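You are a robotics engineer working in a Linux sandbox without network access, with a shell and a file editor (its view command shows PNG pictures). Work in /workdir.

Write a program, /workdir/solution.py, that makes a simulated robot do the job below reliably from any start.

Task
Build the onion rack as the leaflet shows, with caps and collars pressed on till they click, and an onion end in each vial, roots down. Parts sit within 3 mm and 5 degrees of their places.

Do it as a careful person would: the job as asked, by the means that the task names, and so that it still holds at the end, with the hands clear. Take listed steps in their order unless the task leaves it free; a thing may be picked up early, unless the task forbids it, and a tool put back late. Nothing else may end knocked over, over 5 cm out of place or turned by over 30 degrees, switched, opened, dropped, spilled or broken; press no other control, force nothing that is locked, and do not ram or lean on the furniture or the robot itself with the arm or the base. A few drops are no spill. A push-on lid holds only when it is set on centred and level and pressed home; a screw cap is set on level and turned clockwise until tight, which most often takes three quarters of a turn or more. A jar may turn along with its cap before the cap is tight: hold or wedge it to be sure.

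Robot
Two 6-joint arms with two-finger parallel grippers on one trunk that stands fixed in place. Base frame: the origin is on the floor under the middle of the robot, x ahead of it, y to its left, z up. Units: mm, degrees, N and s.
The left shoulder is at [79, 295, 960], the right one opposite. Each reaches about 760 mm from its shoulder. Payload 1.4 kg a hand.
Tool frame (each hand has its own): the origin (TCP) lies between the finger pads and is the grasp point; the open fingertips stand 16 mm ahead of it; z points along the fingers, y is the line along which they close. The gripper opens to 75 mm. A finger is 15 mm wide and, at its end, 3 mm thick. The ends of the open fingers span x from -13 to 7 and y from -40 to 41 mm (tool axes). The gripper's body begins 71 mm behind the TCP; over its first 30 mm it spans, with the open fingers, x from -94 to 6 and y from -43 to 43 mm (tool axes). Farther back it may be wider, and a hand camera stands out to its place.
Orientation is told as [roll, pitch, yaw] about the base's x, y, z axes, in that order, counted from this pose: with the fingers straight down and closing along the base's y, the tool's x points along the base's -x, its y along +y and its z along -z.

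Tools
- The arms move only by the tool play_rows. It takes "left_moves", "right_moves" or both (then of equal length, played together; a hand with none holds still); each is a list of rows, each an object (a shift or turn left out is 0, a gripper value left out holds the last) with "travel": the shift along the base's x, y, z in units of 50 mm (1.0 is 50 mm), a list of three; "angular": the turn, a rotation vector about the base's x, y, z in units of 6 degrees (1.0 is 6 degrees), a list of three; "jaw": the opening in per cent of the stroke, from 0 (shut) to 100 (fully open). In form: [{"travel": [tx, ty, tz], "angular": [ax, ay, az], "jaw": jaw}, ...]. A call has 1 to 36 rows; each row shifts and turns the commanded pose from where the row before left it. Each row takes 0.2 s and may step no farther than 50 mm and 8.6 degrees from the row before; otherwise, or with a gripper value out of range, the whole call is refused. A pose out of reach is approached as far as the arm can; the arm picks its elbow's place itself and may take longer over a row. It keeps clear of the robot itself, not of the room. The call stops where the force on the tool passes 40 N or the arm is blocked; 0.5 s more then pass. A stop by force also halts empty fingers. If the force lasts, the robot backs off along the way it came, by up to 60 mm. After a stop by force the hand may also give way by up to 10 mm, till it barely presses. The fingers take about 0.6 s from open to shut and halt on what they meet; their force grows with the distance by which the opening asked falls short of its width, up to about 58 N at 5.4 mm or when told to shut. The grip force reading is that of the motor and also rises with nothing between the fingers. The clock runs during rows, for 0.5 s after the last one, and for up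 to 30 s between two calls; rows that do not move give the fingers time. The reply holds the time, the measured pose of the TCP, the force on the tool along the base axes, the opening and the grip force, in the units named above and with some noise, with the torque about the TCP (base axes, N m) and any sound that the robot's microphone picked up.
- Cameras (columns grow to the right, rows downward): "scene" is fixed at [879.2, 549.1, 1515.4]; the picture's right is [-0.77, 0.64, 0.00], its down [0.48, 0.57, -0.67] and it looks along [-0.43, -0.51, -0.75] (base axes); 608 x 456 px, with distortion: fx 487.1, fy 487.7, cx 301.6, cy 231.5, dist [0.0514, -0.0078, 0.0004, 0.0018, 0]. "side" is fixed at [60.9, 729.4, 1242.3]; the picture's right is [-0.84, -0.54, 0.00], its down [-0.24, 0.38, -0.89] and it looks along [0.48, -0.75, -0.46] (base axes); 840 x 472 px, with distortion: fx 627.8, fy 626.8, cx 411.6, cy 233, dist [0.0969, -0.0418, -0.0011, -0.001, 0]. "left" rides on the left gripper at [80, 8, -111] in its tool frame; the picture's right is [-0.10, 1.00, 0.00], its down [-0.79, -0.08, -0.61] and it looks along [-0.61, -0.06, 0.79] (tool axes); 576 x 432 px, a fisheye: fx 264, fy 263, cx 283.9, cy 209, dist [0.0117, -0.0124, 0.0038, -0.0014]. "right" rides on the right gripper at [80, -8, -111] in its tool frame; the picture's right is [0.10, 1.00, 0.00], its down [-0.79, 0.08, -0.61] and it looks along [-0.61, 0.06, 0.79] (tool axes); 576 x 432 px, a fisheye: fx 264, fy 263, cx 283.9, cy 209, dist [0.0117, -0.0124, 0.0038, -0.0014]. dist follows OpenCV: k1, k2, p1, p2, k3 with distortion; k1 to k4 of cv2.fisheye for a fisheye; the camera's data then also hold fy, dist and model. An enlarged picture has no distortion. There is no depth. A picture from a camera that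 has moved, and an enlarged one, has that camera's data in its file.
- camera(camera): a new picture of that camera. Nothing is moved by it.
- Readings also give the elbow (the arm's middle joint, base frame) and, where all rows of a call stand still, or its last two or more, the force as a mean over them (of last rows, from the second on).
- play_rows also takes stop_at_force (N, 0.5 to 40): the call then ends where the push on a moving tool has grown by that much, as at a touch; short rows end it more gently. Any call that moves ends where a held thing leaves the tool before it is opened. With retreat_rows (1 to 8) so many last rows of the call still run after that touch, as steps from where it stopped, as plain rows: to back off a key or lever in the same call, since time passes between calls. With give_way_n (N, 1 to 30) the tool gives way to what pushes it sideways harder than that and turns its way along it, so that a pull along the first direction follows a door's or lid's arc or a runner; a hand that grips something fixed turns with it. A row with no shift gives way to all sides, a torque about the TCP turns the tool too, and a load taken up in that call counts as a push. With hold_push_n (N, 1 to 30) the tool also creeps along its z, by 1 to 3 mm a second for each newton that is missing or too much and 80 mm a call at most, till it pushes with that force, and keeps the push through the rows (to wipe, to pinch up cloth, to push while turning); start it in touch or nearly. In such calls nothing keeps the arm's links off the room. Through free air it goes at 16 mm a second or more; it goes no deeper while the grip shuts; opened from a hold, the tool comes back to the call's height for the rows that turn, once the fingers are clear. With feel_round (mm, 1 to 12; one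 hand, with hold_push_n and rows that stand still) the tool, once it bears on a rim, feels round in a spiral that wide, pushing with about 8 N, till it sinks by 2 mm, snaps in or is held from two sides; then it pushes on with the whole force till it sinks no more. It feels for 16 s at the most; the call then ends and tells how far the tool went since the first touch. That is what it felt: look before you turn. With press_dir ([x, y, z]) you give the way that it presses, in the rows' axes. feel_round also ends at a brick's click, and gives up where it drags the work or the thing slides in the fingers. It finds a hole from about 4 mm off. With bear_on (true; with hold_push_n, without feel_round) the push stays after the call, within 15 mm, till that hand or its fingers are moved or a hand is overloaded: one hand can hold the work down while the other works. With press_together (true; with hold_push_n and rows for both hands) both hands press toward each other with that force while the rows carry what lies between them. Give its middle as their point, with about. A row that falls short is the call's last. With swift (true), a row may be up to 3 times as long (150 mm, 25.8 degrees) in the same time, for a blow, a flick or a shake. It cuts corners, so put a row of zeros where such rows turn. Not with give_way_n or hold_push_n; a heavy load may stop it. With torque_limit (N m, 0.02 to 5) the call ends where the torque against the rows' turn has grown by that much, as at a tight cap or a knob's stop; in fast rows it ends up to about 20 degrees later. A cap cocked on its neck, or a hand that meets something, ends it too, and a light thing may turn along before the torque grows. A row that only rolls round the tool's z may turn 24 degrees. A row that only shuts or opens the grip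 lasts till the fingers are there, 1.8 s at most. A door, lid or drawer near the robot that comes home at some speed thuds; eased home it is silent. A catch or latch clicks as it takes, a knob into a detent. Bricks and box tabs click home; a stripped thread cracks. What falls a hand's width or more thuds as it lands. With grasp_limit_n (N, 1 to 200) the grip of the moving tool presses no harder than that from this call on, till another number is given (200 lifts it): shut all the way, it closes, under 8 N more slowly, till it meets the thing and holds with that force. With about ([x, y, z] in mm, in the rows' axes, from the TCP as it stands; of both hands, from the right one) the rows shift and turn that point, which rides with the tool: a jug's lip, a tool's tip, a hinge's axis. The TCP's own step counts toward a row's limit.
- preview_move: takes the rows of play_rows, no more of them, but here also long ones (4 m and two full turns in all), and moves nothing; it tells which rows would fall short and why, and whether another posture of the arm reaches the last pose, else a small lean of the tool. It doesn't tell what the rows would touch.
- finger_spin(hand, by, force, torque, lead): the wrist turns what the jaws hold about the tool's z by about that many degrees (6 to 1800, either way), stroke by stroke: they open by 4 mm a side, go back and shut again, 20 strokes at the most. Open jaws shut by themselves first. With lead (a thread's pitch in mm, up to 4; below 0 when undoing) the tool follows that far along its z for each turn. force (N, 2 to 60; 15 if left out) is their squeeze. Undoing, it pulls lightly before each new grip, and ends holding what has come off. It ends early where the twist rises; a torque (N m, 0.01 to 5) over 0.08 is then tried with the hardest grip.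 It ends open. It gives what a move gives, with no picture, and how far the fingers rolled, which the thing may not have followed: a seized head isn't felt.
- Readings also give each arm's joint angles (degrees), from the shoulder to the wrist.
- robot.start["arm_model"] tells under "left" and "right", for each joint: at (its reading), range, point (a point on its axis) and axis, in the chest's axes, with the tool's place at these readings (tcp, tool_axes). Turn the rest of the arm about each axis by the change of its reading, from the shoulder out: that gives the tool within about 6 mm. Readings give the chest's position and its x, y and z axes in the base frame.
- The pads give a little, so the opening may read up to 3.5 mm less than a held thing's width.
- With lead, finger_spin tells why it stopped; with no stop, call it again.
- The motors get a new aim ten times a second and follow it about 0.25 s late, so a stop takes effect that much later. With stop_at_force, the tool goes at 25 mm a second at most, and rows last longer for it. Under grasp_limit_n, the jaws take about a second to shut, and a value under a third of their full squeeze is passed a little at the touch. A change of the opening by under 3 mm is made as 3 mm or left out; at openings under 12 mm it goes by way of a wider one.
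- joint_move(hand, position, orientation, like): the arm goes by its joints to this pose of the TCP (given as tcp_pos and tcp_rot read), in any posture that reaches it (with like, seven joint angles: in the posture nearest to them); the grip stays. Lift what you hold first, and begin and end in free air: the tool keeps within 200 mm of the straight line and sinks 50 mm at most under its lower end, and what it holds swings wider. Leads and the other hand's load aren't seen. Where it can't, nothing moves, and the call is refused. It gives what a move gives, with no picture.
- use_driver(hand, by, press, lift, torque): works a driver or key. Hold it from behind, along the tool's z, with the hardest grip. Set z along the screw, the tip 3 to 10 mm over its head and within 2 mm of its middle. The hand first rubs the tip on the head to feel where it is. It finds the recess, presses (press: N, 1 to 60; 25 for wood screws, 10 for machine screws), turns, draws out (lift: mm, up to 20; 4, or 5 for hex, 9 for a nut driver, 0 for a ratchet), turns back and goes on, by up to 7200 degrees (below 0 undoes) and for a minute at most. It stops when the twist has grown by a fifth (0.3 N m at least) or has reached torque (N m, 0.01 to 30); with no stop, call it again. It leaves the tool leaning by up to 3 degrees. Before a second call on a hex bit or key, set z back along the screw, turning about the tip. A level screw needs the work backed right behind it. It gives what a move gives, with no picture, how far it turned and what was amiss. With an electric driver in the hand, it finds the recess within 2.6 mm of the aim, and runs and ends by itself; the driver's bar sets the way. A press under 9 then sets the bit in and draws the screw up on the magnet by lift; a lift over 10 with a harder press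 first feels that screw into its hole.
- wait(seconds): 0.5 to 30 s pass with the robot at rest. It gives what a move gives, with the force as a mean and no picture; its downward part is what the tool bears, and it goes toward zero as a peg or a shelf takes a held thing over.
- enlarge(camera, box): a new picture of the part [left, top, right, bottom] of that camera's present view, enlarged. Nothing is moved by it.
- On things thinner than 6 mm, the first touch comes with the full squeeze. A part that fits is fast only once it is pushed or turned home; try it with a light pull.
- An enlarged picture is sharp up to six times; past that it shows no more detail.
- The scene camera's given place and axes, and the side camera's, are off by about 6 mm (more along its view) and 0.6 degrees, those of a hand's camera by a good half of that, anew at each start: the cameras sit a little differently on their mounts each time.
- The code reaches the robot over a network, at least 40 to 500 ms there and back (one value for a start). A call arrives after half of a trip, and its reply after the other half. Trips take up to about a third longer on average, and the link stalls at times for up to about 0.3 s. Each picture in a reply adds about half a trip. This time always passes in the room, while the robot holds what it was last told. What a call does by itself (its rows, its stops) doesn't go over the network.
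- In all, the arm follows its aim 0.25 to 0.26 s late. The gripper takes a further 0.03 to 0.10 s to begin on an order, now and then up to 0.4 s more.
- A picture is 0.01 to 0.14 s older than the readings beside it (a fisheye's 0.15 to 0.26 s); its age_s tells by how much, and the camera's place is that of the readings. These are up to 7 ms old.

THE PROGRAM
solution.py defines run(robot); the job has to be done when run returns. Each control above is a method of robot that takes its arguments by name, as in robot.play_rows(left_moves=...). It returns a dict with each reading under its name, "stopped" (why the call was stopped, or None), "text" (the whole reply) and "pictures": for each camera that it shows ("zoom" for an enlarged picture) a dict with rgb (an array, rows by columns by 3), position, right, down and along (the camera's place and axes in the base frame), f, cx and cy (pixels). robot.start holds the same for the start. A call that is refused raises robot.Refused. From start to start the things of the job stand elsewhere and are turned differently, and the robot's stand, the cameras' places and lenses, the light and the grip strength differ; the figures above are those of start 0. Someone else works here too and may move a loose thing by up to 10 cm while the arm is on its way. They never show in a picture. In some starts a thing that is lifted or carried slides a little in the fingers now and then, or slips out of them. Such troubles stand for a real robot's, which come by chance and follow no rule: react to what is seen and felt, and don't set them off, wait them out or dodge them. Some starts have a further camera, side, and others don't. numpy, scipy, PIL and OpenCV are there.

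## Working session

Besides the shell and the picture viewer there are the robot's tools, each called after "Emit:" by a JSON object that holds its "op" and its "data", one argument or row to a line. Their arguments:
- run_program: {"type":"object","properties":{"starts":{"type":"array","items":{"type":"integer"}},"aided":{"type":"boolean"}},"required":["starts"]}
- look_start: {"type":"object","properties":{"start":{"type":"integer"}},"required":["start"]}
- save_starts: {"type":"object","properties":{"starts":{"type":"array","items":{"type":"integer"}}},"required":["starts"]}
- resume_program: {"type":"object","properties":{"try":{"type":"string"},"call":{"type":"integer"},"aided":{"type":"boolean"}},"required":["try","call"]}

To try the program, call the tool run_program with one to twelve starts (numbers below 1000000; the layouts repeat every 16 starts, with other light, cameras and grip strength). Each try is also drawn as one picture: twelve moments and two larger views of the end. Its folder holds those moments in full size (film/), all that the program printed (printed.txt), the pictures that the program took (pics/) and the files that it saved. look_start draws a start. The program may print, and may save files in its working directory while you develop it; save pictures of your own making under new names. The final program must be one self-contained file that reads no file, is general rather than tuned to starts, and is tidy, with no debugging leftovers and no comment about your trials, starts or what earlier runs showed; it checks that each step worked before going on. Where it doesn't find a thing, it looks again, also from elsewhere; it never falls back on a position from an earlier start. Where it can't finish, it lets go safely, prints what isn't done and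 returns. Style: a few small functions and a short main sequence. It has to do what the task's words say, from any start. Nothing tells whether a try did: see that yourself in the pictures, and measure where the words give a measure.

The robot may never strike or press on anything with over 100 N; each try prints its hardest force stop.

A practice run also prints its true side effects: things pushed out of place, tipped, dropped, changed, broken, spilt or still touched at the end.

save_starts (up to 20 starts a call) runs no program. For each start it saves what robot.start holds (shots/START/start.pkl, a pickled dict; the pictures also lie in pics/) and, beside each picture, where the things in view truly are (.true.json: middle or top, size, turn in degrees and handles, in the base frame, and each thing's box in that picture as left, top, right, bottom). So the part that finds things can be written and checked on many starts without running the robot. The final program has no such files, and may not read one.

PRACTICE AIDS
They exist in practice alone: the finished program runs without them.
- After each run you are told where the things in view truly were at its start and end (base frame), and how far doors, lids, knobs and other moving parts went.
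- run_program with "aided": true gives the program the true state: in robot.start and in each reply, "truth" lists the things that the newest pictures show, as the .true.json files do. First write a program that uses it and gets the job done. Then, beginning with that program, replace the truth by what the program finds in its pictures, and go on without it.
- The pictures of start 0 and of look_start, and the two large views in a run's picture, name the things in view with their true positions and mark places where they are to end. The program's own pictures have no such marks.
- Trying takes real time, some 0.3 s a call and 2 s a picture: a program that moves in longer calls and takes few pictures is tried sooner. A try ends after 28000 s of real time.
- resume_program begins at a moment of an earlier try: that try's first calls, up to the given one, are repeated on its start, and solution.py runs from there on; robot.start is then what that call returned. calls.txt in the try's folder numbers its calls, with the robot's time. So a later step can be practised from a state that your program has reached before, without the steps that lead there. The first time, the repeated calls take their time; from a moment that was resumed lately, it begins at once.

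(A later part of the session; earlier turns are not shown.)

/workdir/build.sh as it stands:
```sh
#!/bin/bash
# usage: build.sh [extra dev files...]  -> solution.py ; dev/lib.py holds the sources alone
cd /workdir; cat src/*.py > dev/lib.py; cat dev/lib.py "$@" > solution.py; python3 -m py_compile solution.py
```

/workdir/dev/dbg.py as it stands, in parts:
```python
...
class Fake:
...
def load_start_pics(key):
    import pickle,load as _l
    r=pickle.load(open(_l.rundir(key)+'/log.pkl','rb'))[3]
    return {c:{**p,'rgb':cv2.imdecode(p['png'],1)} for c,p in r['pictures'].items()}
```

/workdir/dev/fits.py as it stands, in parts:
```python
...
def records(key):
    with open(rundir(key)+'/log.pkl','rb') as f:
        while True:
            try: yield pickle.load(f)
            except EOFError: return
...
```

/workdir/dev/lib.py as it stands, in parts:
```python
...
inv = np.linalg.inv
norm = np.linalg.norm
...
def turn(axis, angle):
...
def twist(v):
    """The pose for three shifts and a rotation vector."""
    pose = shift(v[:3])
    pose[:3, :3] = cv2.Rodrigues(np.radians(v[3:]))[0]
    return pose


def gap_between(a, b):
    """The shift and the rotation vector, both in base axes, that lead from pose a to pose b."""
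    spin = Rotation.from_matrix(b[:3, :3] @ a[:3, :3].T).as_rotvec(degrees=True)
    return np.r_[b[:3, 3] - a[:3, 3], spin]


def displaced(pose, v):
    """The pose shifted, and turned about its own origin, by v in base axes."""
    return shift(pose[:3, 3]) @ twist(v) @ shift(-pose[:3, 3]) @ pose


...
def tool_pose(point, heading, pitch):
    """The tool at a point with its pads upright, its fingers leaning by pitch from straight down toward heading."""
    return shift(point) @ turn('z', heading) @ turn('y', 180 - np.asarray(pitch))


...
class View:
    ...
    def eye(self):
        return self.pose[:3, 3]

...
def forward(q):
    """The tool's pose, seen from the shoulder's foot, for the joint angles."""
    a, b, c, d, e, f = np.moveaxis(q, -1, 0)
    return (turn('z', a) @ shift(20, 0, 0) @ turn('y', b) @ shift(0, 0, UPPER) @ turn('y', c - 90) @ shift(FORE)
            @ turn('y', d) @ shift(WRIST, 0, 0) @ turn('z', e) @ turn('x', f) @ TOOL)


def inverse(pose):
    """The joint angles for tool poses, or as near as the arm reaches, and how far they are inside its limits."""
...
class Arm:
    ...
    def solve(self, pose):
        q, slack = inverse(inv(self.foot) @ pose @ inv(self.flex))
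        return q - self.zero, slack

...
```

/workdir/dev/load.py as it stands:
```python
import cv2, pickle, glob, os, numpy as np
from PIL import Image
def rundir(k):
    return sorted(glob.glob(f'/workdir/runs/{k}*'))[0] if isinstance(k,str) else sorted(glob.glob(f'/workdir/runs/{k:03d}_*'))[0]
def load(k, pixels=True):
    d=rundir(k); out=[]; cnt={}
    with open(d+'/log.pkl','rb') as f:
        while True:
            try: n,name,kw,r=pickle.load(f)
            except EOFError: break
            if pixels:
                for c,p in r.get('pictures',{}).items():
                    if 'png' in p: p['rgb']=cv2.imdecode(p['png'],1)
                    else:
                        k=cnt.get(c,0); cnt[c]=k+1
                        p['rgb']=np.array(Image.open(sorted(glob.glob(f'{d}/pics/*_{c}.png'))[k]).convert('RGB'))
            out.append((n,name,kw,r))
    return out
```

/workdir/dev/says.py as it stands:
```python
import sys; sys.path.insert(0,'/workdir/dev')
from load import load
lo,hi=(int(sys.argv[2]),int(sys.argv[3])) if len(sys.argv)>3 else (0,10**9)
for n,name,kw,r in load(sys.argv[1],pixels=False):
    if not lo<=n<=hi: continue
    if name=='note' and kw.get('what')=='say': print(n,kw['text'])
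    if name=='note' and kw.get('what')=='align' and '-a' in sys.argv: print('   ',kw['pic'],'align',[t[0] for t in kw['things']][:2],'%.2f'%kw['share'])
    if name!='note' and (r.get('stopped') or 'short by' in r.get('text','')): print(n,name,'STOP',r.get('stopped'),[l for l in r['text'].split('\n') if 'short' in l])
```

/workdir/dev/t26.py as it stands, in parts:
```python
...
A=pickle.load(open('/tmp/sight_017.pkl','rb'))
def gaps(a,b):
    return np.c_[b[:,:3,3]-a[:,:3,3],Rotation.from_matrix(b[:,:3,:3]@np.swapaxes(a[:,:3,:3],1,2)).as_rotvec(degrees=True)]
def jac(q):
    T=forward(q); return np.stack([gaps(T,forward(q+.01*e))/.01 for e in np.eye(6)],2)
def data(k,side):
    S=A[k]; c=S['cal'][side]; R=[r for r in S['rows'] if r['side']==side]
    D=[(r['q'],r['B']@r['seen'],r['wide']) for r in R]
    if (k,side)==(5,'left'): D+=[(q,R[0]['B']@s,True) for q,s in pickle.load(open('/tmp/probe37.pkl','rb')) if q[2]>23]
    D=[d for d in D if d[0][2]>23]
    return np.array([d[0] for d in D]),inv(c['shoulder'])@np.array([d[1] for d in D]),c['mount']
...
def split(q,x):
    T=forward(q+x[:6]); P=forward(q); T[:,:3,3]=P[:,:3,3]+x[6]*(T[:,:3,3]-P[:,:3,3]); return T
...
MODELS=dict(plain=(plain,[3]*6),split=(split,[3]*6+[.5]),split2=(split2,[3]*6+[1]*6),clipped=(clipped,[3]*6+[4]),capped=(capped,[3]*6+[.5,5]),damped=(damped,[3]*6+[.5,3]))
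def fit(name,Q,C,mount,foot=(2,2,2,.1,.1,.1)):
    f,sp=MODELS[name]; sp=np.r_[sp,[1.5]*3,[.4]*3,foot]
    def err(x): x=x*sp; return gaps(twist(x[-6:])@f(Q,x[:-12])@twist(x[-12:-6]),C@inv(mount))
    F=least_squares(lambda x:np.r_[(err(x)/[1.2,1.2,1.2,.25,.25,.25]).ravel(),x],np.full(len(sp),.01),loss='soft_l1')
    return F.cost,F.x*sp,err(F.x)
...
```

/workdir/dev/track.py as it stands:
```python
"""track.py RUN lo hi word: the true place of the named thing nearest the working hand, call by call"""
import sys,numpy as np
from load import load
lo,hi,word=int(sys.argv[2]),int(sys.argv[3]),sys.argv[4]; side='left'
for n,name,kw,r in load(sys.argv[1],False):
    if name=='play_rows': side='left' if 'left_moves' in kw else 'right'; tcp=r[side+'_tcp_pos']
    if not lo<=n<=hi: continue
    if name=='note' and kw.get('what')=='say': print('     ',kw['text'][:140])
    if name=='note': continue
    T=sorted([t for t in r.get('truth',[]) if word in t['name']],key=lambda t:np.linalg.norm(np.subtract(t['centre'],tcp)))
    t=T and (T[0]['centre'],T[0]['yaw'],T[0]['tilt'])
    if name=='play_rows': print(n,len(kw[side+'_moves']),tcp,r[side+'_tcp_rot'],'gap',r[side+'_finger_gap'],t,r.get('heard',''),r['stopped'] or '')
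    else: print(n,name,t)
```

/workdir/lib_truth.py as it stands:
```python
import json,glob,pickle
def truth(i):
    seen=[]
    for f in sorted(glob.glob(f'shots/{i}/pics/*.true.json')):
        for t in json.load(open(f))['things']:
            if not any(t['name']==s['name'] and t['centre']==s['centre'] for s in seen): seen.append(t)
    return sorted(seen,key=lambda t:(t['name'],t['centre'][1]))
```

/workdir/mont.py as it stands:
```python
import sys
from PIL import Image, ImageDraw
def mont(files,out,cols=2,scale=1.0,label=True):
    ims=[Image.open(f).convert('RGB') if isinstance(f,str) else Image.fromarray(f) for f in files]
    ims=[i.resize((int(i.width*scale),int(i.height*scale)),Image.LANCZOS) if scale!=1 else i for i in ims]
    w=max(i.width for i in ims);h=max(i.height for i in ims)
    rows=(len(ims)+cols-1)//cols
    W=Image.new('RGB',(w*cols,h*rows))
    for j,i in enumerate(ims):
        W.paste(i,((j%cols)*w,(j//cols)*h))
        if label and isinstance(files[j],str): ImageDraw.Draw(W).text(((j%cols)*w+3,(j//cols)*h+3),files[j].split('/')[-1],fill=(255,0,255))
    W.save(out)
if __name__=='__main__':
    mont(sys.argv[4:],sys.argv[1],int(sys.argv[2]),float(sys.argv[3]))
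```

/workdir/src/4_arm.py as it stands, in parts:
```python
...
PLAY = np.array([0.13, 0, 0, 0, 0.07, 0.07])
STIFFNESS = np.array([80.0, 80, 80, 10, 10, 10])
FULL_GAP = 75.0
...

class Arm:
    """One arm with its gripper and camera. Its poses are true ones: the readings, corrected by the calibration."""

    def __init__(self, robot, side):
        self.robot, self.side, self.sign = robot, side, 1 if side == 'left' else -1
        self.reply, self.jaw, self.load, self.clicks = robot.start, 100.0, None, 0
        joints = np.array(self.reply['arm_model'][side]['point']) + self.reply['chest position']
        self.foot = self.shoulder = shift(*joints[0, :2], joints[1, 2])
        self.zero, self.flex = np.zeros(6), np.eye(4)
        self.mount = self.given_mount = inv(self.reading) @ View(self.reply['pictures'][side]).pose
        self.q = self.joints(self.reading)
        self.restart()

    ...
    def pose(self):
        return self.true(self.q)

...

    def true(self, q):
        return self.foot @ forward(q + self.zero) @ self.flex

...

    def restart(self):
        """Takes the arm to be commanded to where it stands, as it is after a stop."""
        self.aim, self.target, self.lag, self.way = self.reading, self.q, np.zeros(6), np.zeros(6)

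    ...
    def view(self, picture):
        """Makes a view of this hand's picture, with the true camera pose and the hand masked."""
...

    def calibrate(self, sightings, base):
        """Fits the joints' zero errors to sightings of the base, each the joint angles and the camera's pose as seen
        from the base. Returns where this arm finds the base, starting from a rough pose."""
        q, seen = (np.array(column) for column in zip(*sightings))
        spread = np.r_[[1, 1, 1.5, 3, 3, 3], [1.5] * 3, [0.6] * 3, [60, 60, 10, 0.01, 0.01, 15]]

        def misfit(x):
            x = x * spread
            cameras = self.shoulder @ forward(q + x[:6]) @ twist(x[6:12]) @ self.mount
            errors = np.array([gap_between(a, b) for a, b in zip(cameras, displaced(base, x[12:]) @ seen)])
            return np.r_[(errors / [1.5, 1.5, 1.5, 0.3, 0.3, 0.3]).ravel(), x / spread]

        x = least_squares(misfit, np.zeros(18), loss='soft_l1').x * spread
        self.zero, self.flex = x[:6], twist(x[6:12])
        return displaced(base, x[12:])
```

```bash
cd /workdir/dev && export OMP_NUM_THREADS=1 OPENBLAS_NUM_THREADS=1 && cat > t27.py <<'EOF'
from t26 import *
import t26
def rigid(q,x): return twist(x[6:12])@forward(q+x[:6])
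def fade(q,x):
    r=q+x[:6]; T=forward(r); D=np.linalg.solve(jac(r),gaps(T,twist(x[6:12])@T)[...,None])[...,0]
    s=np.minimum(1,(8.6+x[12])/(np.abs(D).max(1,keepdims=True)+1e-9)); return forward(r+s*D)
def fade2(q,x):
    T=forward(q); D=np.linalg.solve(jac(q),gaps(T,twist(x[6:12])@T)[...,None])[...,0]
    s=np.minimum(1,(8.6+x[12])/(np.abs(D).max(1,keepdims=True)+1e-9)); return forward(q+x[:6]+s*D)
def fade3(q,x):
    r=q+x[:6]; T=forward(r); D=np.linalg.solve(jac(r),gaps(T,twist(x[6:12])@T)[...,None])[...,0]
    s=np.minimum(1,(8.6+x[12])/(np.abs(D).max(1,keepdims=True)+1e-9)); return np.array([twist(k*x[6:12]) for k in s])@T
def fade4(q,x):
    T=forward(q); D=np.linalg.solve(jac(q),gaps(T,twist(x[6:12])@T)[...,None])[...,0]
    s=np.minimum(1,(8.6+x[12])/(np.abs(D).max(1,keepdims=True)+1e-9)); return np.array([twist(k*x[6:12]) for k in s])@forward(q+x[:6])
G=[15,15,15,1.5,1.5,1.5]
t26.MODELS.update(rigid=(rigid,[3]*6+G),fade=(fade,[3]*6+G+[5]),fade2=(fade2,[3]*6+G+[5]),fade3=(fade3,[3]*6+G+[5]),fade4=(fade4,[3]*6+G+[5]))
if __name__=='__main__':
  for k,side in [(5,'left'),(5,'right'),(4,'left'),(6,'left'),(6,'right')]:
    Q,C,mount=data(k,side); print(A[k]['key'],side,len(Q))
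    for name in 'rigid fade fade2 fade3 fade4'.split():
        c,x,e=fit(name,Q,C,mount); print('  %-8s %5.0f'%(name,c),'rms %.1f %.2f'%(np.sqrt((e[:,:3]**2).mean()),np.sqrt((e[:,3:]**2).mean())),x[:-12].round(1),x[-6:-3].round(0))
EOF
time python3 t27.py
```

```text
017_start37 left 50
  rigid      176 rms 2.4 0.26 [  0.2   0.4   0.5  -3.8  -1.1   2.3 -13.8   0.7   6.2   0.3  -0.2   0.1] [-0.  0.  0.]
  fade        90 rms 1.3 0.20 [  1.6   0.9  -0.2  -3.2  -1.1   2.4 -13.2   0.6   4.5  -0.   -0.9  -1.4  -0.9] [-1. -0. -1.]
  fade2       91 rms 1.3 0.21 [  1.6   0.9  -0.   -3.3  -1.    2.4 -12.8   1.4   4.3  -0.1  -0.9  -1.4  -1. ] [-1. -0. -1.]
  fade3       93 rms 1.3 0.21 [  1.6   1.   -0.1  -3.3  -1.1   2.3 -12.7   0.7   4.4  -0.   -0.9  -1.4  -1. ] [-2.  1. -1.]
  fade4       93 rms 1.3 0.21 [  1.6   1.   -0.1  -3.3  -1.1   2.3 -12.6   0.7   4.3  -0.   -0.9  -1.4  -1.2] [-2.  1. -1.]
017_start37 right 29
  rigid       31 rms 0.7 0.17 [ -0.1   1.1  -0.6  -2.3   0.5  -0.  -11.2  -2.2   1.6  -0.3  -0.8  -0. ] [-0. -0.  0.]
  fade        30 rms 0.6 0.17 [-0.8  1.1 -0.4 -2.4  0.5  0.  -8.7 -3.4  2.4 -0.3 -0.8  0.7 -2.1] [-2.  1. -0.]
  fade2       30 rms 0.7 0.17 [-0.8  1.1 -0.4 -2.3  0.5 -0.  -8.9 -3.6  1.9 -0.2 -0.9  0.8 -1.9] [-2.  1. -0.]
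  fade3       30 rms 0.7 0.17 [ -1.    1.2  -0.6  -2.3   0.5  -0.  -11.1  -2.    2.2  -0.3  -0.9   0.9   0.3] [-0. -0. -0.]
  fade4       30 rms 0.7 0.17 [ -1.    1.2  -0.6  -2.2   0.5  -0.  -11.2  -2.    2.2  -0.3  -0.9   0.9   0. ] [-0. -0. -0.]
017_start36 left 42
  rigid      103 rms 1.5 0.23 [  0.2   0.6  -1.6   5.7  -0.7   3.8  14.3  -1.  -13.6   0.6  -1.1   0. ] [ 0. -0. -0.]
  fade        53 rms 0.6 0.21 [-0.3  0.8  0.1  3.9 -0.6  4.  15.4 -3.2 -5.4  0.4 -1.3  0.6 -1.5] [-0. -1. -1.]
  fade2       52 rms 0.6 0.21 [-0.3  0.8  0.3  3.8 -0.6  3.9 16.2 -3.4 -5.6  0.4 -1.4  0.6 -1.1] [-1. -1. -0.]
  fade3       53 rms 0.6 0.21 [-0.2  0.7  0.2  3.9 -0.7  3.9 16.1 -3.  -5.6  0.4 -1.3  0.5 -1.5] [-1. -0. -1.]
  fade4       53 rms 0.6 0.21 [-0.2  0.7  0.3  3.9 -0.7  3.9 16.2 -3.1 -5.5  0.4 -1.3  0.5 -1.5] [-1. -0. -1.]
017_start38 left 27
  rigid       46 rms 1.3 0.24 [-0.6  1.1 -0.2 -0.8  0.8 -2.9 -2.8  5.3  0.1 -0.  -1.  -0.2] [-0.  0.  0.]
  fade        46 rms 1.3 0.24 [-0.6  1.2 -0.2 -0.8  0.8 -2.9 -3.1  5.5  0.1 -0.1 -1.1 -0.2 -0. ] [ 0. -0.  0.]
  fade2       46 rms 1.3 0.24 [-0.6  1.1 -0.2 -0.8  0.8 -2.9 -2.9  5.5 -0.1 -0.  -1.1 -0.2  0. ] [ 0. -0.  0.]
  fade3       46 rms 1.3 0.24 [-0.6  1.1 -0.2 -0.8  0.8 -2.9 -2.8  5.3  0.1 -0.  -1.  -0.2 -0. ] [-0.  0.  0.]
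  fade4       46 rms 1.3 0.24 [-0.6  1.1 -0.2 -0.8  0.8 -2.9 -2.8  5.3  0.1 -0.  -1.  -0.2 -0. ] [-0.  0.  0.]
017_start38 right 29
  rigid       48 rms 1.1 0.22 [-0.4  1.1  0.   1.1  0.1  2.   1.9  0.9  1.6 -0.3 -0.8 -0.1] [0. 0. 0.]
  fade        48 rms 1.1 0.22 [-0.5  1.1  0.   1.   0.   2.   1.9  1.2  1.9 -0.3 -0.8 -0.   0. ] [ 0. -0. -0.]
  fade2       48 rms 1.1 0.22 [-0.5  1.1  0.   1.1  0.1  2.   1.9  1.2  1.6 -0.3 -0.8 -0.  -0. ] [ 0. -0.  0.]
  fade3       48 rms 1.1 0.22 [-0.4  1.1  0.   1.1  0.1  2.   1.9  0.9  1.6 -0.3 -0.8 -0.1  0. ] [0. 0. 0.]
  fade4       48 rms 1.1 0.22 [-0.4  1.1  0.   1.1  0.1  2.   1.9  0.9  1.6 -0.3 -0.8 -0.1  0. ] [0. 0. 0.]
real	0m21.494s
user	0m20.832s
sys	0m0.087s
```

```bash
cd /workdir/dev && export OMP_NUM_THREADS=1 OPENBLAS_NUM_THREADS=1 && cat > t28.py <<'EOF'
from t26 import *
import t26
from multiprocessing import Pool
def levers(q):
    a,b,c,d,e,f=np.radians(q.T); p3=b+c-np.pi/2-np.arctan2(60,245); p4=b+c+d-np.pi/2
    return np.sin(b),np.cos(p3),np.cos(p4)*(74+90*np.cos(e))/164,np.sin(p4)*np.sin(e)
def model(q,x,g):
    u,v,w,y=levers(q); o=0*u
    sag=np.c_[o,g['s2']*(.45*u+.38*v+.17*w),g['s3']*(.7*v+.3*w),g['s4']*w,g['s5']*y,o]
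    r=q+x[:6]+sag*(1+x[12]); T=forward(r); e=gaps(T,twist(x[6:12])@T); J=jac(r)
    if g['damp']:
        W=np.r_[[1]*3,[17.45*g['w']]*3]; J=J*W[:,None]; e=e*W; Jt=np.swapaxes(J,1,2)
        D=np.linalg.solve(Jt@J+np.eye(6)*g['damp'],Jt@e[...,None])[...,0]
    else: D=np.linalg.solve(J,e[...,None])[...,0]
    s=np.minimum(1,g['L']/(norm(D,g['p'],axis=1,keepdims=True)+1e-9))
    return forward(r+s*D) if g['lin'] else np.array([twist(k*x[6:12]) for k in s])@T
ARMS=[(5,'left'),(5,'right'),(4,'left'),(4,'right'),(6,'left'),(6,'right'),(1,'left'),(3,'right'),(3,'left'),(7,'left')]
DATA=[data(*a) for a in ARMS]
def total(g):
    t26.MODELS['m']=(lambda q,x:model(q,x,g),[1,1,1,3,3,3,15,15,15,1.5,1.5,1.5,.2])
    return [fit('m',*d) for d in DATA]
G0=dict(s2=0,s3=0,s4=0,s5=0,damp=0,w=1,L=7.4,p=np.inf,lin=1)
if __name__=='__main__':
    V=[eval('dict(%s)'%a) for a in sys.argv[1:]]
    with Pool(2) as P:
        for v,R in zip(V,P.imap(total,[{**G0,**v} for v in V])):
            print(v,'%.0f'%sum(r[0] for r in R),[int(r[0]) for r in R],flush=True)
    for r in R: print(r[1][:13].round(1),r[1][-6:-3].round(0),r[2].std(0).round(2))
EOF
time python3 t28.py "" "s2=1.5" "s2=1.5,s3=.7" "s2=1.5,s4=1" "s2=1.5,L=12,p=2" "s2=1.5,L=10,p=2" "s2=1.5,damp=.1" "s2=1.5,damp=.3,w=.3" "s2=1.5,s5=1" "s2=3"
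```

```text
{} 389 [90, 29, 53, 25, 46, 48, 19, 25, 29, 20]
{'s2': 1.5} 361 [78, 27, 44, 26, 45, 46, 21, 23, 26, 18]
{'s2': 1.5, 's3': 0.7} 354 [77, 26, 44, 26, 44, 45, 22, 22, 25, 18]
{'s2': 1.5, 's4': 1} 327 [78, 25, 40, 21, 43, 42, 13, 20, 21, 19]
{'s2': 1.5, 'L': 12, 'p': 2} 364 [79, 27, 47, 26, 45, 46, 21, 23, 26, 18]
{'s2': 1.5, 'L': 10, 'p': 2} 361 [78, 27, 45, 26, 45, 46, 21, 23, 26, 18]
{'s2': 1.5, 'damp': 0.1} 375 [86, 27, 51, 26, 45, 46, 21, 23, 26, 18]
{'s2': 1.5, 'damp': 0.3, 'w': 0.3} 472 [134, 31, 91, 26, 47, 46, 22, 23, 27, 19]
{'s2': 1.5, 's5': 1} 391 [84, 29, 51, 28, 49, 48, 23, 25, 29, 21]
{'s2': 3} 376 [79, 28, 46, 28, 47, 48, 23, 25, 28, 20]
[  1.6  -0.9   0.3  -3.4  -0.9   2.3 -12.2   0.4   3.5  -0.1  -0.8  -1.5  -0.4] [-1.  0. -2.] [1.04 1.   1.61 0.17 0.18 0.16]
[-0.5  0.1 -0.  -2.5  0.5  0.  -9.5 -1.1  1.8 -0.2 -1.   0.5 -0.6] [-1. -1. -0.] [0.54 0.51 0.79 0.13 0.2  0.12]
[-0.4 -0.7  0.3  3.9 -0.4  4.  15.9 -4.  -6.8  0.3 -1.   0.7 -0.5] [-0. -0. -0.] [0.58 0.63 0.8  0.22 0.17 0.11]
[ 0.1  0.2 -0.1  0.7 -1.  -0.3  0.6  1.2 -5.5  0.1 -1.2  0.1 -0.8] [ 0.  0. -0.] [0.59 0.28 0.71 0.12 0.23 0.07]
[-0.3  0.1 -0.  -0.8  1.  -3.  -2.3  5.1 -0.8 -0.2 -1.  -0.6 -0.5] [-0. -0.  0.] [0.78 0.52 1.85 0.22 0.33 0.12]
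[-0.1 -0.   0.2  1.2 -0.1  2.1  2.7  1.3 -0.4 -0.1 -0.7 -0.3 -0.6] [ 0. -0.  0.] [0.95 0.72 1.44 0.18 0.3  0.13]
[ 0.1 -0.1 -0.6  1.8 -0.9 -2.3  3.2  2.5 -5.9  0.2 -0.6  0.2 -0.8] [ 0.  0. -0.] [0.43 0.47 0.35 0.13 0.32 0.13]
[ 0.2 -0.4  0.3  0.1 -2.3  0.5  0.1  1.8 -3.2  0.3 -1.2  0.3 -0.4] [ 0.  0. -0.] [0.56 0.48 0.54 0.1  0.21 0.14]
[-0.1 -0.4 -0.2 -1.6  1.6 -0.6 -7.9  0.  -2.8 -0.3 -0.9 -0.4 -0.4] [-0.  0. -0.] [0.99 0.45 0.87 0.18 0.21 0.12]
[ 0.3 -1.1  0.3  3.7  1.8 -4.2 15.7  4.8 -2.2 -0.3 -0.  -1.4 -0.5] [1. 0. 0.] [0.55 0.54 0.85 0.16 0.18 0.09]
real	0m57.676s
user	1m43.649s
sys	0m0.156s
```

```bash
cd /workdir/dev && export OMP_NUM_THREADS=1 OPENBLAS_NUM_THREADS=1 && cat > t29.py <<'EOF'
"""calibrates as the program would and predicts the later sightings"""
from t26 import A,gaps
from dbg import *
import pickle
from multiprocessing import Pool
P0=dict(s2=1.2,s3=.4,s4=1.,L=33,pos=4,d1=.8,d2=.4,d3=.4,gy=.3,gx=.3,old=0,fl=1.5,fr=.4,sp=1.2,sr=.25,fade=1)
def sag(q,g):
    b,c,d=np.radians([q[...,1],q[...,1]+q[...,2]-104,q[...,1]+q[...,2]+q[...,3]-90]); u,v,w=np.sin(b),np.cos(c),np.cos(d); o=0*u
    return np.stack([o,g['s2']*(.45*u+.38*v+.17*w),g['s3']*(.7*v+.3*w),g['s4']*w,o,o],-1)
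def true(q,x,g):
    if g['old']: return forward(q+x[:6])@twist(x[6:12])
    r=q+x[:6]+sag(q,g); bend=r[:,2]-13.76
    way=(turn('z',r[:,0])@turn('y',r[:,1]+bend/2))[:,:3,2]
    s=np.clip(g['L']*np.sin(np.radians(bend/2))/(np.abs(way@x[12:15])+1e-9),1-g['fade'],1)
    return (np.eye(4)+s[:,None,None]*(twist(x[12:18])-np.eye(4)))@forward(r)@twist(x[6:12])
HOME=inverse(np.array([tool_pose([x,y,-130],0,0) for x in(250,400) for y in(-250,50)]))[0]
def calib(Q,seen,base,mount,g,sign):
    sp=np.r_[([1,1,1.5] if g['old'] else [g['d1'],g['d2'],g['d3']]),3,3,3,[g['fl']]*3,[g['fr']]*3,15,15,15,g['gx'],g['gy'],1,60,60,10 if g['old'] else .5,.01,.01,15]
    mid=np.zeros(24); mid[16]=0 if g['old'] else -1
    H=inverse(np.array([tool_pose([x,sign*y,-130],0,0) for x in(250,400) for y in(-250,50)]))[0]
    def mis(x):
        y=x*sp+mid; e=gaps(true(Q,y,g)@mount,displaced(base,y[18:])@seen)/([g['sp']]*3+[g['sr']]*3)
        p=[] if g['old'] else ((true(H,y,g)-forward(H))[:,:3,3]/g['pos']).ravel()
        return np.r_[e.ravel(),p,x]
    y=least_squares(mis,np.zeros(24),loss='soft_l1').x*sp+mid
    return y,displaced(base,y[18:])
def one(a):
    k,side,g=a; S=A[k]; c=S['cal'][side]; R=[r for r in S['rows'] if r['side']==side]
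    first=[r for r in R if r['n']<41 and r['wide']]; B=first[0]['B']; R=[r for r in R if r['n']>=41 and norm(r['B']-B)<1e-6 and r['q'][2]>23]
    D=[(r['q'],r['seen']) for r in R]
    if (k,side)==(5,'left'): D+=[(q,s) for q,s in pickle.load(open('/tmp/probe37.pkl','rb')) if q[2]>23]
    y,b=calib(np.array([r['q'] for r in first]),np.array([r['seen'] for r in first]),inv(c['shoulder'])@B,c['mount'],g,1 if side=='left' else -1)
    if not D: return None
    Q=np.array([d[0] for d in D]); e=gaps(true(Q,y,g),b@np.array([d[1] for d in D])@inv(c['mount']))
    return S['key'][-2:]+side[0],y,e,Q,min(r['q'][2] for r in first)
if __name__=='__main__':
    with Pool(2) as P:
        for v in sys.argv[1:]:
            g={**P0,**eval('dict(%s)'%v)}; R=[r for r in P.map(one,[(k,s,g) for k in range(8) for s in('left','right')]) if r]
            E=np.vstack([r[2] for r in R]); print('%-22s'%v,'med %.2f p90 %.2f rot %.2f'%(*np.percentile(norm(E[:,:3],axis=1),[50,90]),np.median(norm(E[:,3:],axis=1))),*['%s:%.1f'%(r[0],np.sqrt((norm(r[2][:,:3],axis=1)**2).mean())) for r in R],flush=True)
    for r in R: print(r[0],r[1][:6].round(1),r[1][12:18].round(1),r[1][18:21].round(1),'minq3 %.0f'%r[4])
EOF
time python3 t29.py "old=1,sp=1.5,sr=.3,fr=.6" "fade=0" "pos=8" "pos=2" "d2=1,d3=1" "gy=1,gx=1" "sr=.15" "fl=.7" ""
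```

```text
old=1,sp=1.5,sr=.3,fr=.6 med 2.22 p90 5.61 rot 0.46 32l:2.4 32r:1.1 33l:3.5 33r:0.9 34l:4.1 34r:1.0 35l:2.4 35r:2.3 36l:4.7 36r:1.5 37l:5.0 37r:2.6 39l:2.5 39r:1.3
fade=0                 med 1.61 p90 4.13 rot 0.31 32l:2.0 32r:1.3 33l:3.9 33r:0.9 34l:0.8 34r:0.6 35l:2.6 35r:0.9 36l:3.7 36r:1.3 37l:4.6 37r:1.5 39l:1.6 39r:1.8
pos=8                  med 1.43 p90 3.50 rot 0.31 32l:2.0 32r:1.3 33l:4.0 33r:1.0 34l:0.9 34r:0.6 35l:2.6 35r:0.9 36l:1.8 36r:1.3 37l:3.6 37r:1.4 39l:2.3 39r:1.8
pos=2                  med 1.57 p90 3.32 rot 0.31 32l:1.9 32r:1.3 33l:3.7 33r:0.6 34l:0.8 34r:0.6 35l:2.5 35r:1.1 36l:1.8 36r:1.2 37l:3.6 37r:1.7 39l:1.5 39r:1.9
d2=1,d3=1              med 1.53 p90 3.36 rot 0.31 32l:2.1 32r:1.0 33l:3.6 33r:0.9 34l:0.8 34r:0.6 35l:2.5 35r:1.1 36l:1.8 36r:1.2 37l:4.0 37r:1.5 39l:1.9 39r:1.8
gy=1,gx=1              med 1.54 p90 3.47 rot 0.31 32l:2.2 32r:1.4 33l:3.9 33r:0.9 34l:0.9 34r:0.6 35l:2.6 35r:0.9 36l:1.7 36r:1.3 37l:3.7 37r:1.5 39l:2.0 39r:1.8
sr=.15                 med 1.44 p90 3.46 rot 0.30 32l:2.0 32r:1.3 33l:3.9 33r:0.8 34l:0.9 34r:0.6 35l:2.5 35r:0.8 36l:1.7 36r:1.3 37l:3.6 37r:1.4 39l:2.0 39r:1.8
fl=.7                  med 1.65 p90 3.48 rot 0.31 32l:2.0 32r:1.2 33l:3.9 33r:1.0 34l:0.8 34r:0.7 35l:2.5 35r:1.7 36l:1.7 36r:1.2 37l:3.6 37r:1.7 39l:2.0 39r:1.4
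                       med 1.47 p90 3.44 rot 0.31 32l:2.0 32r:1.3 33l:3.9 33r:0.8 34l:0.8 34r:0.6 35l:2.6 35r:0.9 36l:1.7 36r:1.3 37l:3.6 37r:1.5 39l:2.0 39r:1.8
32l [-0.1  0.4 -0.1 -0.5  0.7 -3.4] [ 0.6  1.5  4.9 -0.1 -0.8 -0.1] [ 2.5 -0.5 -0.1] minq3 33
32r [ 0.  -0.1 -0.2 -1.  -0.7  0.6] [-2.5  0.1  1.3  0.  -0.9  0.1] [ 1.3 -0.7 -0.1] minq3 49
33l [ 0.  -0.2 -0.   0.6 -0.5 -2.6] [ 3.2  1.4 -0.2 -0.1 -0.9  0.1] [ 0.2 -2.  -0.1] minq3 45
33r [ 0.1 -0.1 -0.2  4.2  1.1  0.2] [17.  -3.2 -2.1  0.1 -0.7 -0.1] [-2.3  1.3 -0.1] minq3 71
34l [-0.1 -0.5 -0.1 -1.6  1.3 -0.8] [-6.8 -0.5 -0.5 -0.2 -0.7 -0.1] [ 1.   1.2 -0.1] minq3 38
34r [-0.1  0.   0.  -1.6  0.3  0.3] [-5.  -0.8  1.2 -0.1 -1.1 -0.1] [ 0.4 -0.7 -0.1] minq3 71
35l [-0.1 -0.1  0.  -2.4  1.5 -0.6] [-9.2 -0.5  2.  -0.  -0.9 -0.2] [ 1.7  0.2 -0.1] minq3 36
35r [ 0.2  0.1 -0.3 -0.1 -2.1  0.5] [ 3.7  3.3  1.   0.2 -1.   0.3] [ 4.2  2.5 -0.2] minq3 71
36l [-0.5 -0.2 -0.2  3.7 -0.4  4. ] [14.3 -4.3 -4.7  0.2 -1.1  0.6] [-1.8 -2.1 -0.1] minq3 38
36r [ 0.1  0.1 -0.1  0.  -1.  -0.4] [ 1.   2.2  0.2 -0.1 -1.   0.2] [ 0.1  1.  -0.1] minq3 70
37l [ 0.2 -0.8 -0.  -3.2 -1.1  2.4] [-13.   -1.   -1.2  -0.1  -0.8   0.3] [ 3.   0.6 -0. ] minq3 36
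37r [-0.1 -0.1 -0.1 -2.8  0.5  0.2] [-9.6 -1.1  2.5 -0.1 -1.1 -0.2] [ 2.1 -1.5 -0.1] minq3 47
39l [-0.3 -0.6  0.   3.3  1.6 -4.2] [14.1  1.9  0.1 -0.4 -0.3 -0.3] [-0.5 -1.3 -0.2] minq3 55
39r [-0.1 -0.2  0.  -4.8 -1.5  2.2] [-15.4   1.9   4.2   0.1  -0.8   0.1] [ 4.1 -2.1 -0.1] minq3 71
real	0m26.405s
user	0m35.681s
sys	0m0.220s
```

```bash
cd /workdir && cp -r src old/src_b
python3 - <<'EOF'
import re
p='/workdir/src/4_arm.py'; s=open(p).read()
s=s.replace('''class Arm:
    """One arm''','''def sag(q):
    """How far the links hang below their motors."""
    upper, fore, hand = np.sin(np.radians(np.moveaxis(np.cumsum(q[..., 1:4], -1) - [0, 14, 0], -1, 0)))
    return np.stack([upper, fore, hand], -1) @ SAG


class Arm:
    """One arm''')
s=s.replace('''STIFFNESS = ''','''SAG = np.array([[0, 0.54, 0, 0, 0, 0], [0, 0.46, 0.28, 0, 0, 0], [0, 0.2, 0.12, 1, 0, 0]])
STIFFNESS = ''')
s=s.replace("self.zero, self.flex = np.zeros(6), np.eye(4)","self.zero, self.flex, self.offset = np.zeros(6), np.eye(4), twist([0, 0, 0, 0, -1, 0])")
old=s[s.index('    def true(self, q):'):s.index('    def restart(self):')]
new='''    def origin(self, links):
        """Where the arm seems to stand. The readings are offset to make up for the joints' mean error, but this fades
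        as the elbow straightens."""
        bend = np.maximum(links[..., 2] - 13.8, 0)
        outward = (turn('z', links[..., 0]) @ turn('y', links[..., 1] + bend / 2))[..., :3, 2]
        share = np.minimum(33 * np.sin(np.radians(bend / 2)) / (np.abs(outward @ self.offset[:3, 3]) + 1e-9), 1)
        return self.foot @ (np.eye(4) + share[..., None, None] * (self.offset - np.eye(4)))

    def true(self, q):
        links = q + self.zero + sag(q + self.zero)
        return self.origin(links) @ forward(links) @ self.flex

    def solve(self, pose):
        links = np.array([0, 0, 90, 0, 0, 0])
        for _ in range(4):
            links, slack = inverse(inv(self.origin(links)) @ pose @ inv(self.flex))
        return links - sag(links - sag(links)) - self.zero, slack

'''
s=s.replace(old,new)
old=s[s.index('    def calibrate(self, sightings, base):'):]
new='''    def calibrate(self, sightings, base):
        """Fits the arm's errors to sightings of the base, each the joint angles and the camera's pose as seen from the
        base. Returns where this arm finds the base, starting from a rough pose."""
        q, seen = (np.array(column) for column in zip(*sightings))
        usual = inverse(np.array([tool_pose([x, self.sign * y, -130], 0, 0) for x in (250, 400) for y in (-250, 50)]))[0]
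        spread = np.array([[0.8, 0.4, 0.4, 3, 3, 3], [1.5, 1.5, 1.5, 0.4, 0.4, 0.4], [15, 15, 15, 0.3, 0.3, 1],
                           [60, 60, 0.5, 0.01, 0.01, 15]])

        def adopt(x):
            self.zero, flex, offset, move = x.reshape(4, 6) * spread
            self.flex, self.offset = twist(flex), twist(offset - [0, 0, 0, 0, 1, 0])
            return displaced(base, move)

        def misfit(x):
            errors = [gap_between(a, b) for a, b in zip(adopt(x) @ seen, self.true(q) @ self.mount)]
            strays = (self.true(usual) - self.shoulder @ forward(usual))[:, :3, 3]
            return np.r_[(errors / np.repeat([1.2, 0.2], 3)).ravel(), strays.ravel() / 4, x]

        return adopt(least_squares(misfit, np.zeros(24), loss='soft_l1').x)
'''
s=s.replace(old,new); open(p,'w').write(s)
EOF
./build.sh dev/logger.py dev/hooks.py && cd dev && export OMP_NUM_THREADS=1 OPENBLAS_NUM_THREADS=1 && cat > t30.py <<'EOF'
from t26 import A,gaps
from dbg import *
from fits import records
import time
for k,side in (5,'left'),(4,'left'):
    S=A[k]; c=S['cal'][side]; R=[r for r in S['rows'] if r['side']==side]; first=[r for r in R if r['n']<41 and r['wide']]
    a=Arm(Fake({**next(records(S['key']))[3],'pictures':load_start_pics(S['key'])}),side); a.mount=c['mount']; t=time.time()
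    b=a.calibrate([(r['q'],r['seen']) for r in first],first[0]['B']); print(time.time()-t,a.zero,gap_between(np.eye(4),a.offset))
    Q=np.array([r['q'] for r in R]); e=gaps(a.true(Q),b@np.array([r['seen'] for r in R])@inv(a.mount)); print(np.sqrt((norm(e[:,:3],axis=1)**2).mean()))
    for q3 in 100,60,45,35,30,26:
        q=np.array([-25,60,q3,60,6,-18.]); T=a.true(q); print(q3,gap_between(T,a.true(a.solve(T)[0])).round(2),a.solve(T)[1].round(1))
EOF
python3 t30.py
```

```text
0.802952766418457 [ 0.27 -0.96  0.   -3.24 -1.06  2.39] [-12.98  -1.17  -1.62  -0.11  -0.68   0.33]
3.0559571901227205
100 [-0.  0.  0.  0.  0.  0.] 31.8
60 [-0.  0. -0.  0.  0.  0.] 31.2
45 [-0.03  0.01  0.01 -0.   -0.    0.  ] 26.6
35 [-0.29  0.04  0.13 -0.   -0.02  0.01] 16.8
30 [-0.59  0.1   0.27 -0.01 -0.04  0.02] 12.2
26 [-0.59  0.1   0.27 -0.01 -0.03  0.02] 8.3
0.530320405960083 [-0.46 -0.15 -0.17  3.77 -0.42  3.99] [14.34 -4.29 -4.69  0.23 -1.13  0.55]
1.672080254983737
100 [-0.  0.  0.  0.  0.  0.] 24.9
60 [-0.01  0.   -0.    0.    0.   -0.  ] 24.3
45 [-0.05 -0.   -0.01 -0.    0.   -0.  ] 24.0
35 [-0.19 -0.01 -0.05 -0.    0.01 -0.01] 16.6
30 [-0.36 -0.02 -0.09 -0.    0.02 -0.01] 12.1
26 [-0.54 -0.02 -0.15 -0.01  0.04 -0.02] 9.0
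```

```bash
cd /workdir/dev && export OMP_NUM_THREADS=1 OPENBLAS_NUM_THREADS=1 && python3 says.py 017_start32 78 102 | cut -c1-220; python3 says.py 017_start36 88 102 | cut -c1-200; python3 track.py 017_start36 96 100 rail; python3 track.py 017_start36 143 147 rail;  python3 track.py 017_start37 194 198 rail; python3 summ.py 017 -all | grep -E "rail|==" | cut -c1-150; python3 fits.py 017_start32:83,85,91,93 017_start36:93,95 017_start37:191,193 4 .75
```

```text
81   CHECK post 0.84 [-1.9 -0.   1.4  0.3  1.8 -0. ] true (array([ 0.5, -0.5,  0. ]), 0)
81 PLAN rail left final [691  41 756] -> [535 -41 812] cost 29.2 pitch 45>45 hold [56.7  4.8 12.6] t=157 cpu 0
89   picked: moved [-0.7  0.5  2.7] share 0.76 gap 21.3 load [9.1 0.  4.1] true (array([-1.8, -0.5, -3.8]), 2)
91   sight load 0.58 [ 8.   0.8 -0.9 -0.6 15.8  0.5] rack 0.71 [ 1.2 -1.7  2.9] tilt 16 true (array([ 2.9, -2. ,  4.8]), 0)
93   sight load 0.72 [ 3.4 -0.2 -2.3 -0.8  5.3 -1.2] rack 0.63 [-0.8 -0.3  0.7] tilt 6 true (array([ 4.5, -2.3,  7.1]), 15)
96    enter True h 7.9 [-2.6  1.4  5.9  0.6  0.8 -0.4] F [-1.9, 0.9, 3.7] gap 21.3 clicks 0 true (array([ 2. , -1.8, 15. ]), 20)
97    sink True h 4.8 [ 0.3 -1.8  3.4 -0.5 -0.1 -0.3] F [-0.6, 0.7, 4.2] gap 21.3 clicks 0 true (array([ 4. , -5.8, 13.1]), 21)
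101   CHECK rail 0.25 [ -0.1  -0.6 -10.3   1.1   2.    0.2] true (array([ -3.9,  -8.4, -43.9]), 0)
101 PLAN cap left final [518 306 747] -> [523  87 824] cost 2.6 pitch 18>18 hold [-2.3 -0.8 20.6] t=194 cpu 1
90   CHECK post 0.83 [ 0.1  0.7  0.7  0.3  0.3 -0.4] true (array([ 0.4, -0.1,  0. ]), 0)
90 PLAN rail right final [ 553 -196  757] -> [ 407 -125  812] cost 0.9 pitch 15>15 hold [ 0.   3.9 14.9] t=81 cpu 0
100 TROUBLE the fingers did not close on the rail
96 4 [564.8, -195.1, 773.9] [1.1, -15.1, 8.9] gap 50.0 ([567.0, -196.0, 758.0], -80.0, 0)  
97 4 [564.3, -196.3, 765.4] [1.1, -15.2, 8.8] gap 50.0 ([567.0, -196.0, 758.0], -80.0, 0)  
98 6 [563.8, -196.5, 763.6] [1.1, -14.8, 9.1] gap 29.0 ([568.0, -195.0, 758.0], -80.0, 0)  
99 2 [564.3, -197.4, 763.5] [1.0, -14.9, 9.0] gap 50.0 ([568.0, -195.0, 758.0], -80.0, 0)  
100 8 [561.5, -199.2, 790.2] [0.9, -13.9, 8.9] gap 50.0 ([568.0, -195.0, 758.0], -80.0, 0)  
      TROUBLE the fingers did not close on the rail
143 5 [563.9, -195.1, 773.7] [1.3, -15.1, 9.0] gap 50.0 ([568.0, -195.0, 758.0], -80.0, 0)  
144 4 [564.7, -195.7, 763.8] [1.2, -14.6, 8.9] gap 50.0 ([568.0, -195.0, 758.0], -80.0, 0)  
145 6 [565.3, -196.0, 763.8] [1.1, -14.8, 8.9] gap 29.0 ([569.0, -194.0, 758.0], -80.0, 0)  
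146 2 [566.1, -195.8, 763.8] [1.1, -14.9, 8.9] gap 50.0 ([569.0, -194.0, 758.0], -80.0, 0)  
147 8 [565.3, -196.6, 792.9] [1.1, -13.9, 8.8] gap 50.0 ([569.0, -194.0, 758.0], -80.0, 0)  
      TROUBLE the fingers did not close on the rail
194 5 [676.6, -55.4, 783.2] [-0.7, -44.1, 4.5] gap 49.9 ([670.0, -17.0, 758.0], -86.0, 0)  
195 6 [683.8, -64.2, 781.1] [0.0, -45.1, 3.1] gap 49.9 ([670.0, -18.0, 758.0], -84.0, 0)  
196 6 [683.1, -63.9, 781.8] [0.0, -44.9, 2.9] gap 0.0 ([670.0, -18.0, 758.0], -84.0, 0)  
197 2 [684.2, -65.1, 782.3] [0.1, -45.0, 2.7] gap 49.5 ([670.0, -18.0, 759.0], -84.0, 1)  
198 11 [672.9, -73.3, 798.4] [-1.3, -42.1, 3.2] gap 49.5 ([670.0, -18.0, 758.0], -84.0, 0)  
      TROUBLE the fingers did not close on the rail
== start32
81 rail l p45>45 pk.76 g21 s.72/.63(4,-2,7;15) E S ok.25
== start33
112 rail r p21>21 pk.94 g28 s.77/.89(0,0,0;1) E S ok.88
== start34
83 rail r p21>21 pk.96 g26 s.74/.90(0,-1,0;0) E S ok.90
== start35
92 rail r p30>30 pk.94 g28 s.77/.82(0,1,0;0) E S ok.85
== start36
90 rail r p15>15 !100:the_fingers_did_not_close_on_the_r
138 rail r p15>15 !147:the_fingers_did_not_close_on_the_r
185 rail r p15>15 !194:the_fingers_did_not_close_on_the_r
232 rail r p15>15 pk.93 g25 s.76/.89(-0,1,0;1) E S ok.89
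== start37
188 rail r p45>45 !198:the_fingers_did_not_close_on_the_r
236 rail r p45>45 pk.91 g25 s.81/.70(-0,-0,-0;1) E S ok.94
== start38
184 rail r p18>18 pk.83 g28 s.68/.81(-0,-1,-1;1) E S ok.85
== start39
83 rail l p30>30 pk.49 g25 s.78/.83(-1,1,1;1) E S ok.87
```

View /tmp/m1.png

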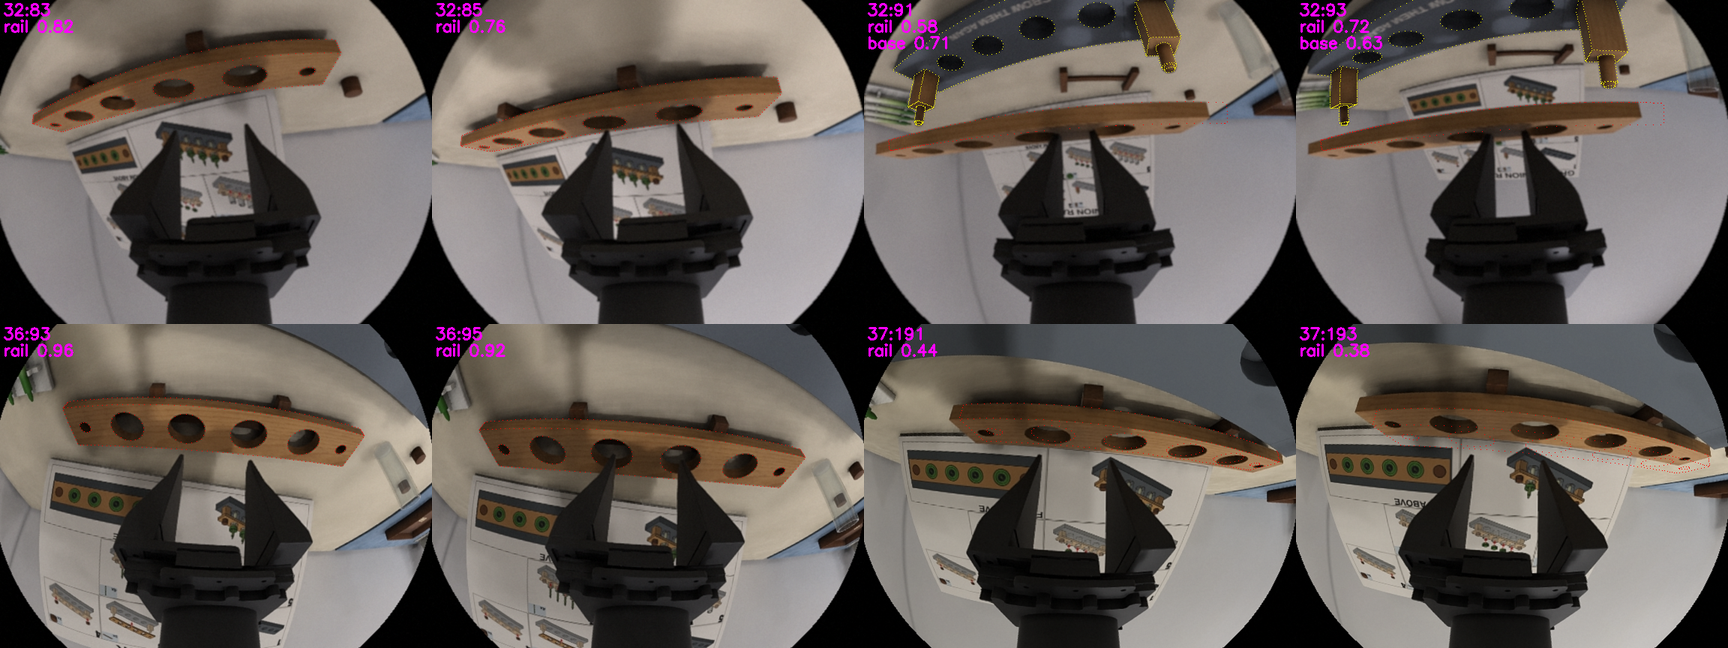

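```bash
cd /workdir/dev && export OMP_NUM_THREADS=1 OPENBLAS_NUM_THREADS=1 && python3 summ.py 017 -all | grep -E "onion|==" | grep -v '!' | cut -c1-110; python3 fits.py 017_start38:631 017_start35:577 017_start34:397,399,493 017_start33:700-730 4 .7; cat t_plan.py
```

```text
== start32
== start33
668 onion r p-6>84 pk.84 g10 s.86/.65(1,-0,1;1) E S ok.80
688 onion r p-3>87 pk.88 g10 s.83/.55(4,-0,4;2) E S ok.84
708 onion r p-15>75 pk.79 g9 s.82/.50(4,0,-3;1) E S ok.86
728 onion r p-12>78 pk.83 g10 s.90/.70(-1,1,2;2) E S ok.69
== start34
445 onion r p-6>84 pk.35 g9 s.83/.65(2,1,-1;1) E S ok.82
465 onion r* p18>18 pk.98 g10 down(12,6,0;91)
538 onion l p-6>84 pk.34 g10 s.92/.46(-0,-0,-0;3) E S ok.89
559 onion r* p21>21 pk.98 g9 down(12,-1,0;91)
577 onion l p-6>84 pk.88 g9 s.96/.50(1,0,3;2) E S ok.85
598 onion r* p24>24 pk.99 g10 down(5,-5,-0;91)
616 onion l p-9>81 pk.78 g10 s.79/.55(-1,-0,-2;1) E S ok.82
== start35
465 onion r* p24>24 pk.97 g10 down(4,4,-0;91)
482 onion l p-6>84 pk.91 g9 s.89/.57(1,-1,2;3) E S ok.81
503 onion r* p24>24 pk.96 g9 down(5,-7,-0;91)
== start36
616 onion r p-3>87 pk.91 g10 s.89/.61(3,-1,4;2) E S ok.82
636 onion r p-3>87 pk.81 g10 s.82/.64(2,-1,3;1) E S ok.87
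656 onion r p-3>87 pk.74 g10 s.83/.58(-1,0,-1;1) E S ok.92
676 onion r p-3>87 pk.75 g9 s.84/.58(-0,1,2;2) E S ok.89
== start37
587 onion r* p21>21 pk.88 g9 down(4,5,-0;91)
650 onion r p-3>87 pk.36 g9 s.92/.63(2,2,2;2) E S ok.87
742 onion r* p24>24 pk.45 g10 down(7,6,-0;91)
758 onion r p-6>84 pk.92 g10 s.84/.63(2,2,4;2) E S ok.87
778 onion r* p21>21 pk.46 g9 down(5,3,-0;91)
794 onion r p-9>81 pk.93 g10 s.84/.62(1,3,4;1) E S ok.82
814 onion r* p21>21 pk.95 g10 down(7,3,-0;91)
830 onion r p-9>81 pk.76 g9 s.82/.63(3,3,2;1) E S ok.65
== start38
889 onion r p-9>81 pk.66 g10 s.86/.56(-2,-1,3;0) E S ok.90
909 onion r p-9>81 pk.75 g10 s.87/.51(-1,-0,3;1) E S ok.86
== start39
from dbg import *
import pickle,time,os
from lib_truth import truth
kinds={'slate base':'base','square post':'post','vial rail':'rail','growing vial':'vial','green onion end':'onion','post cap':'cap','vial collar':'collar'}
def scene(i):
    os.chdir('/workdir'); T=truth(i); st=pickle.load(open(f'shots/{i}/start.pkl','rb')); things=[]
    for t in T:
        k=kinds[t['name']]; P=shift(t['centre'])@turn('z',t['yaw'])
        if k=='onion': P=P@turn('x',-90)
        things.append(Thing(k,P@shift(0,0,-SHAPES[k][-1][4]/2)))
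    b=Bench(Fake(st)); b.rack=[t for t in things if t.kind=='base']; b.loose=[t for t in things if t.kind!='base']
    b.table=Thing('table',shift(560,-60,740),[(270,460,0,-100,100)])
    b.fixtures+=[s for p in b.loose if p.kind in STANDS for s in stands_under(p)]
    return b
def describe(p): return '%d/%d'%(np.degrees(np.arctan2(-p[0,1],p[1,1])),np.degrees(np.arctan2(p[2,0],-p[2,2]))*-1)
if __name__=='__main__':
  for i in map(int,sys.argv[1:]) if len(sys.argv)>1 else range(16):
    b=scene(i); out=[]; t0=time.time()
    for kind in SEATS:
        out.append('|'+kind)
        for _ in range(10):
            if not b.vacant(kind) or not any(p.kind==kind for p in b.loose): break
            try: p,m,final=plan(b,kind)
            except Trouble as e: out.append('XXX'); break
            out.append('%s%s%.0f(%s>%s)'%('' if final else '*',m.arm.side[0],m.cost,describe(p.pose@m.grasp),describe(m.goal@m.grasp)))
            b.loose.remove(p); (b.rack if final else b.loose).append(Thing(kind,m.goal if final else raised(m.goal,-3)))
    print(i,*out,'%.1fs'%(time.time()-t0),flush=True)
```

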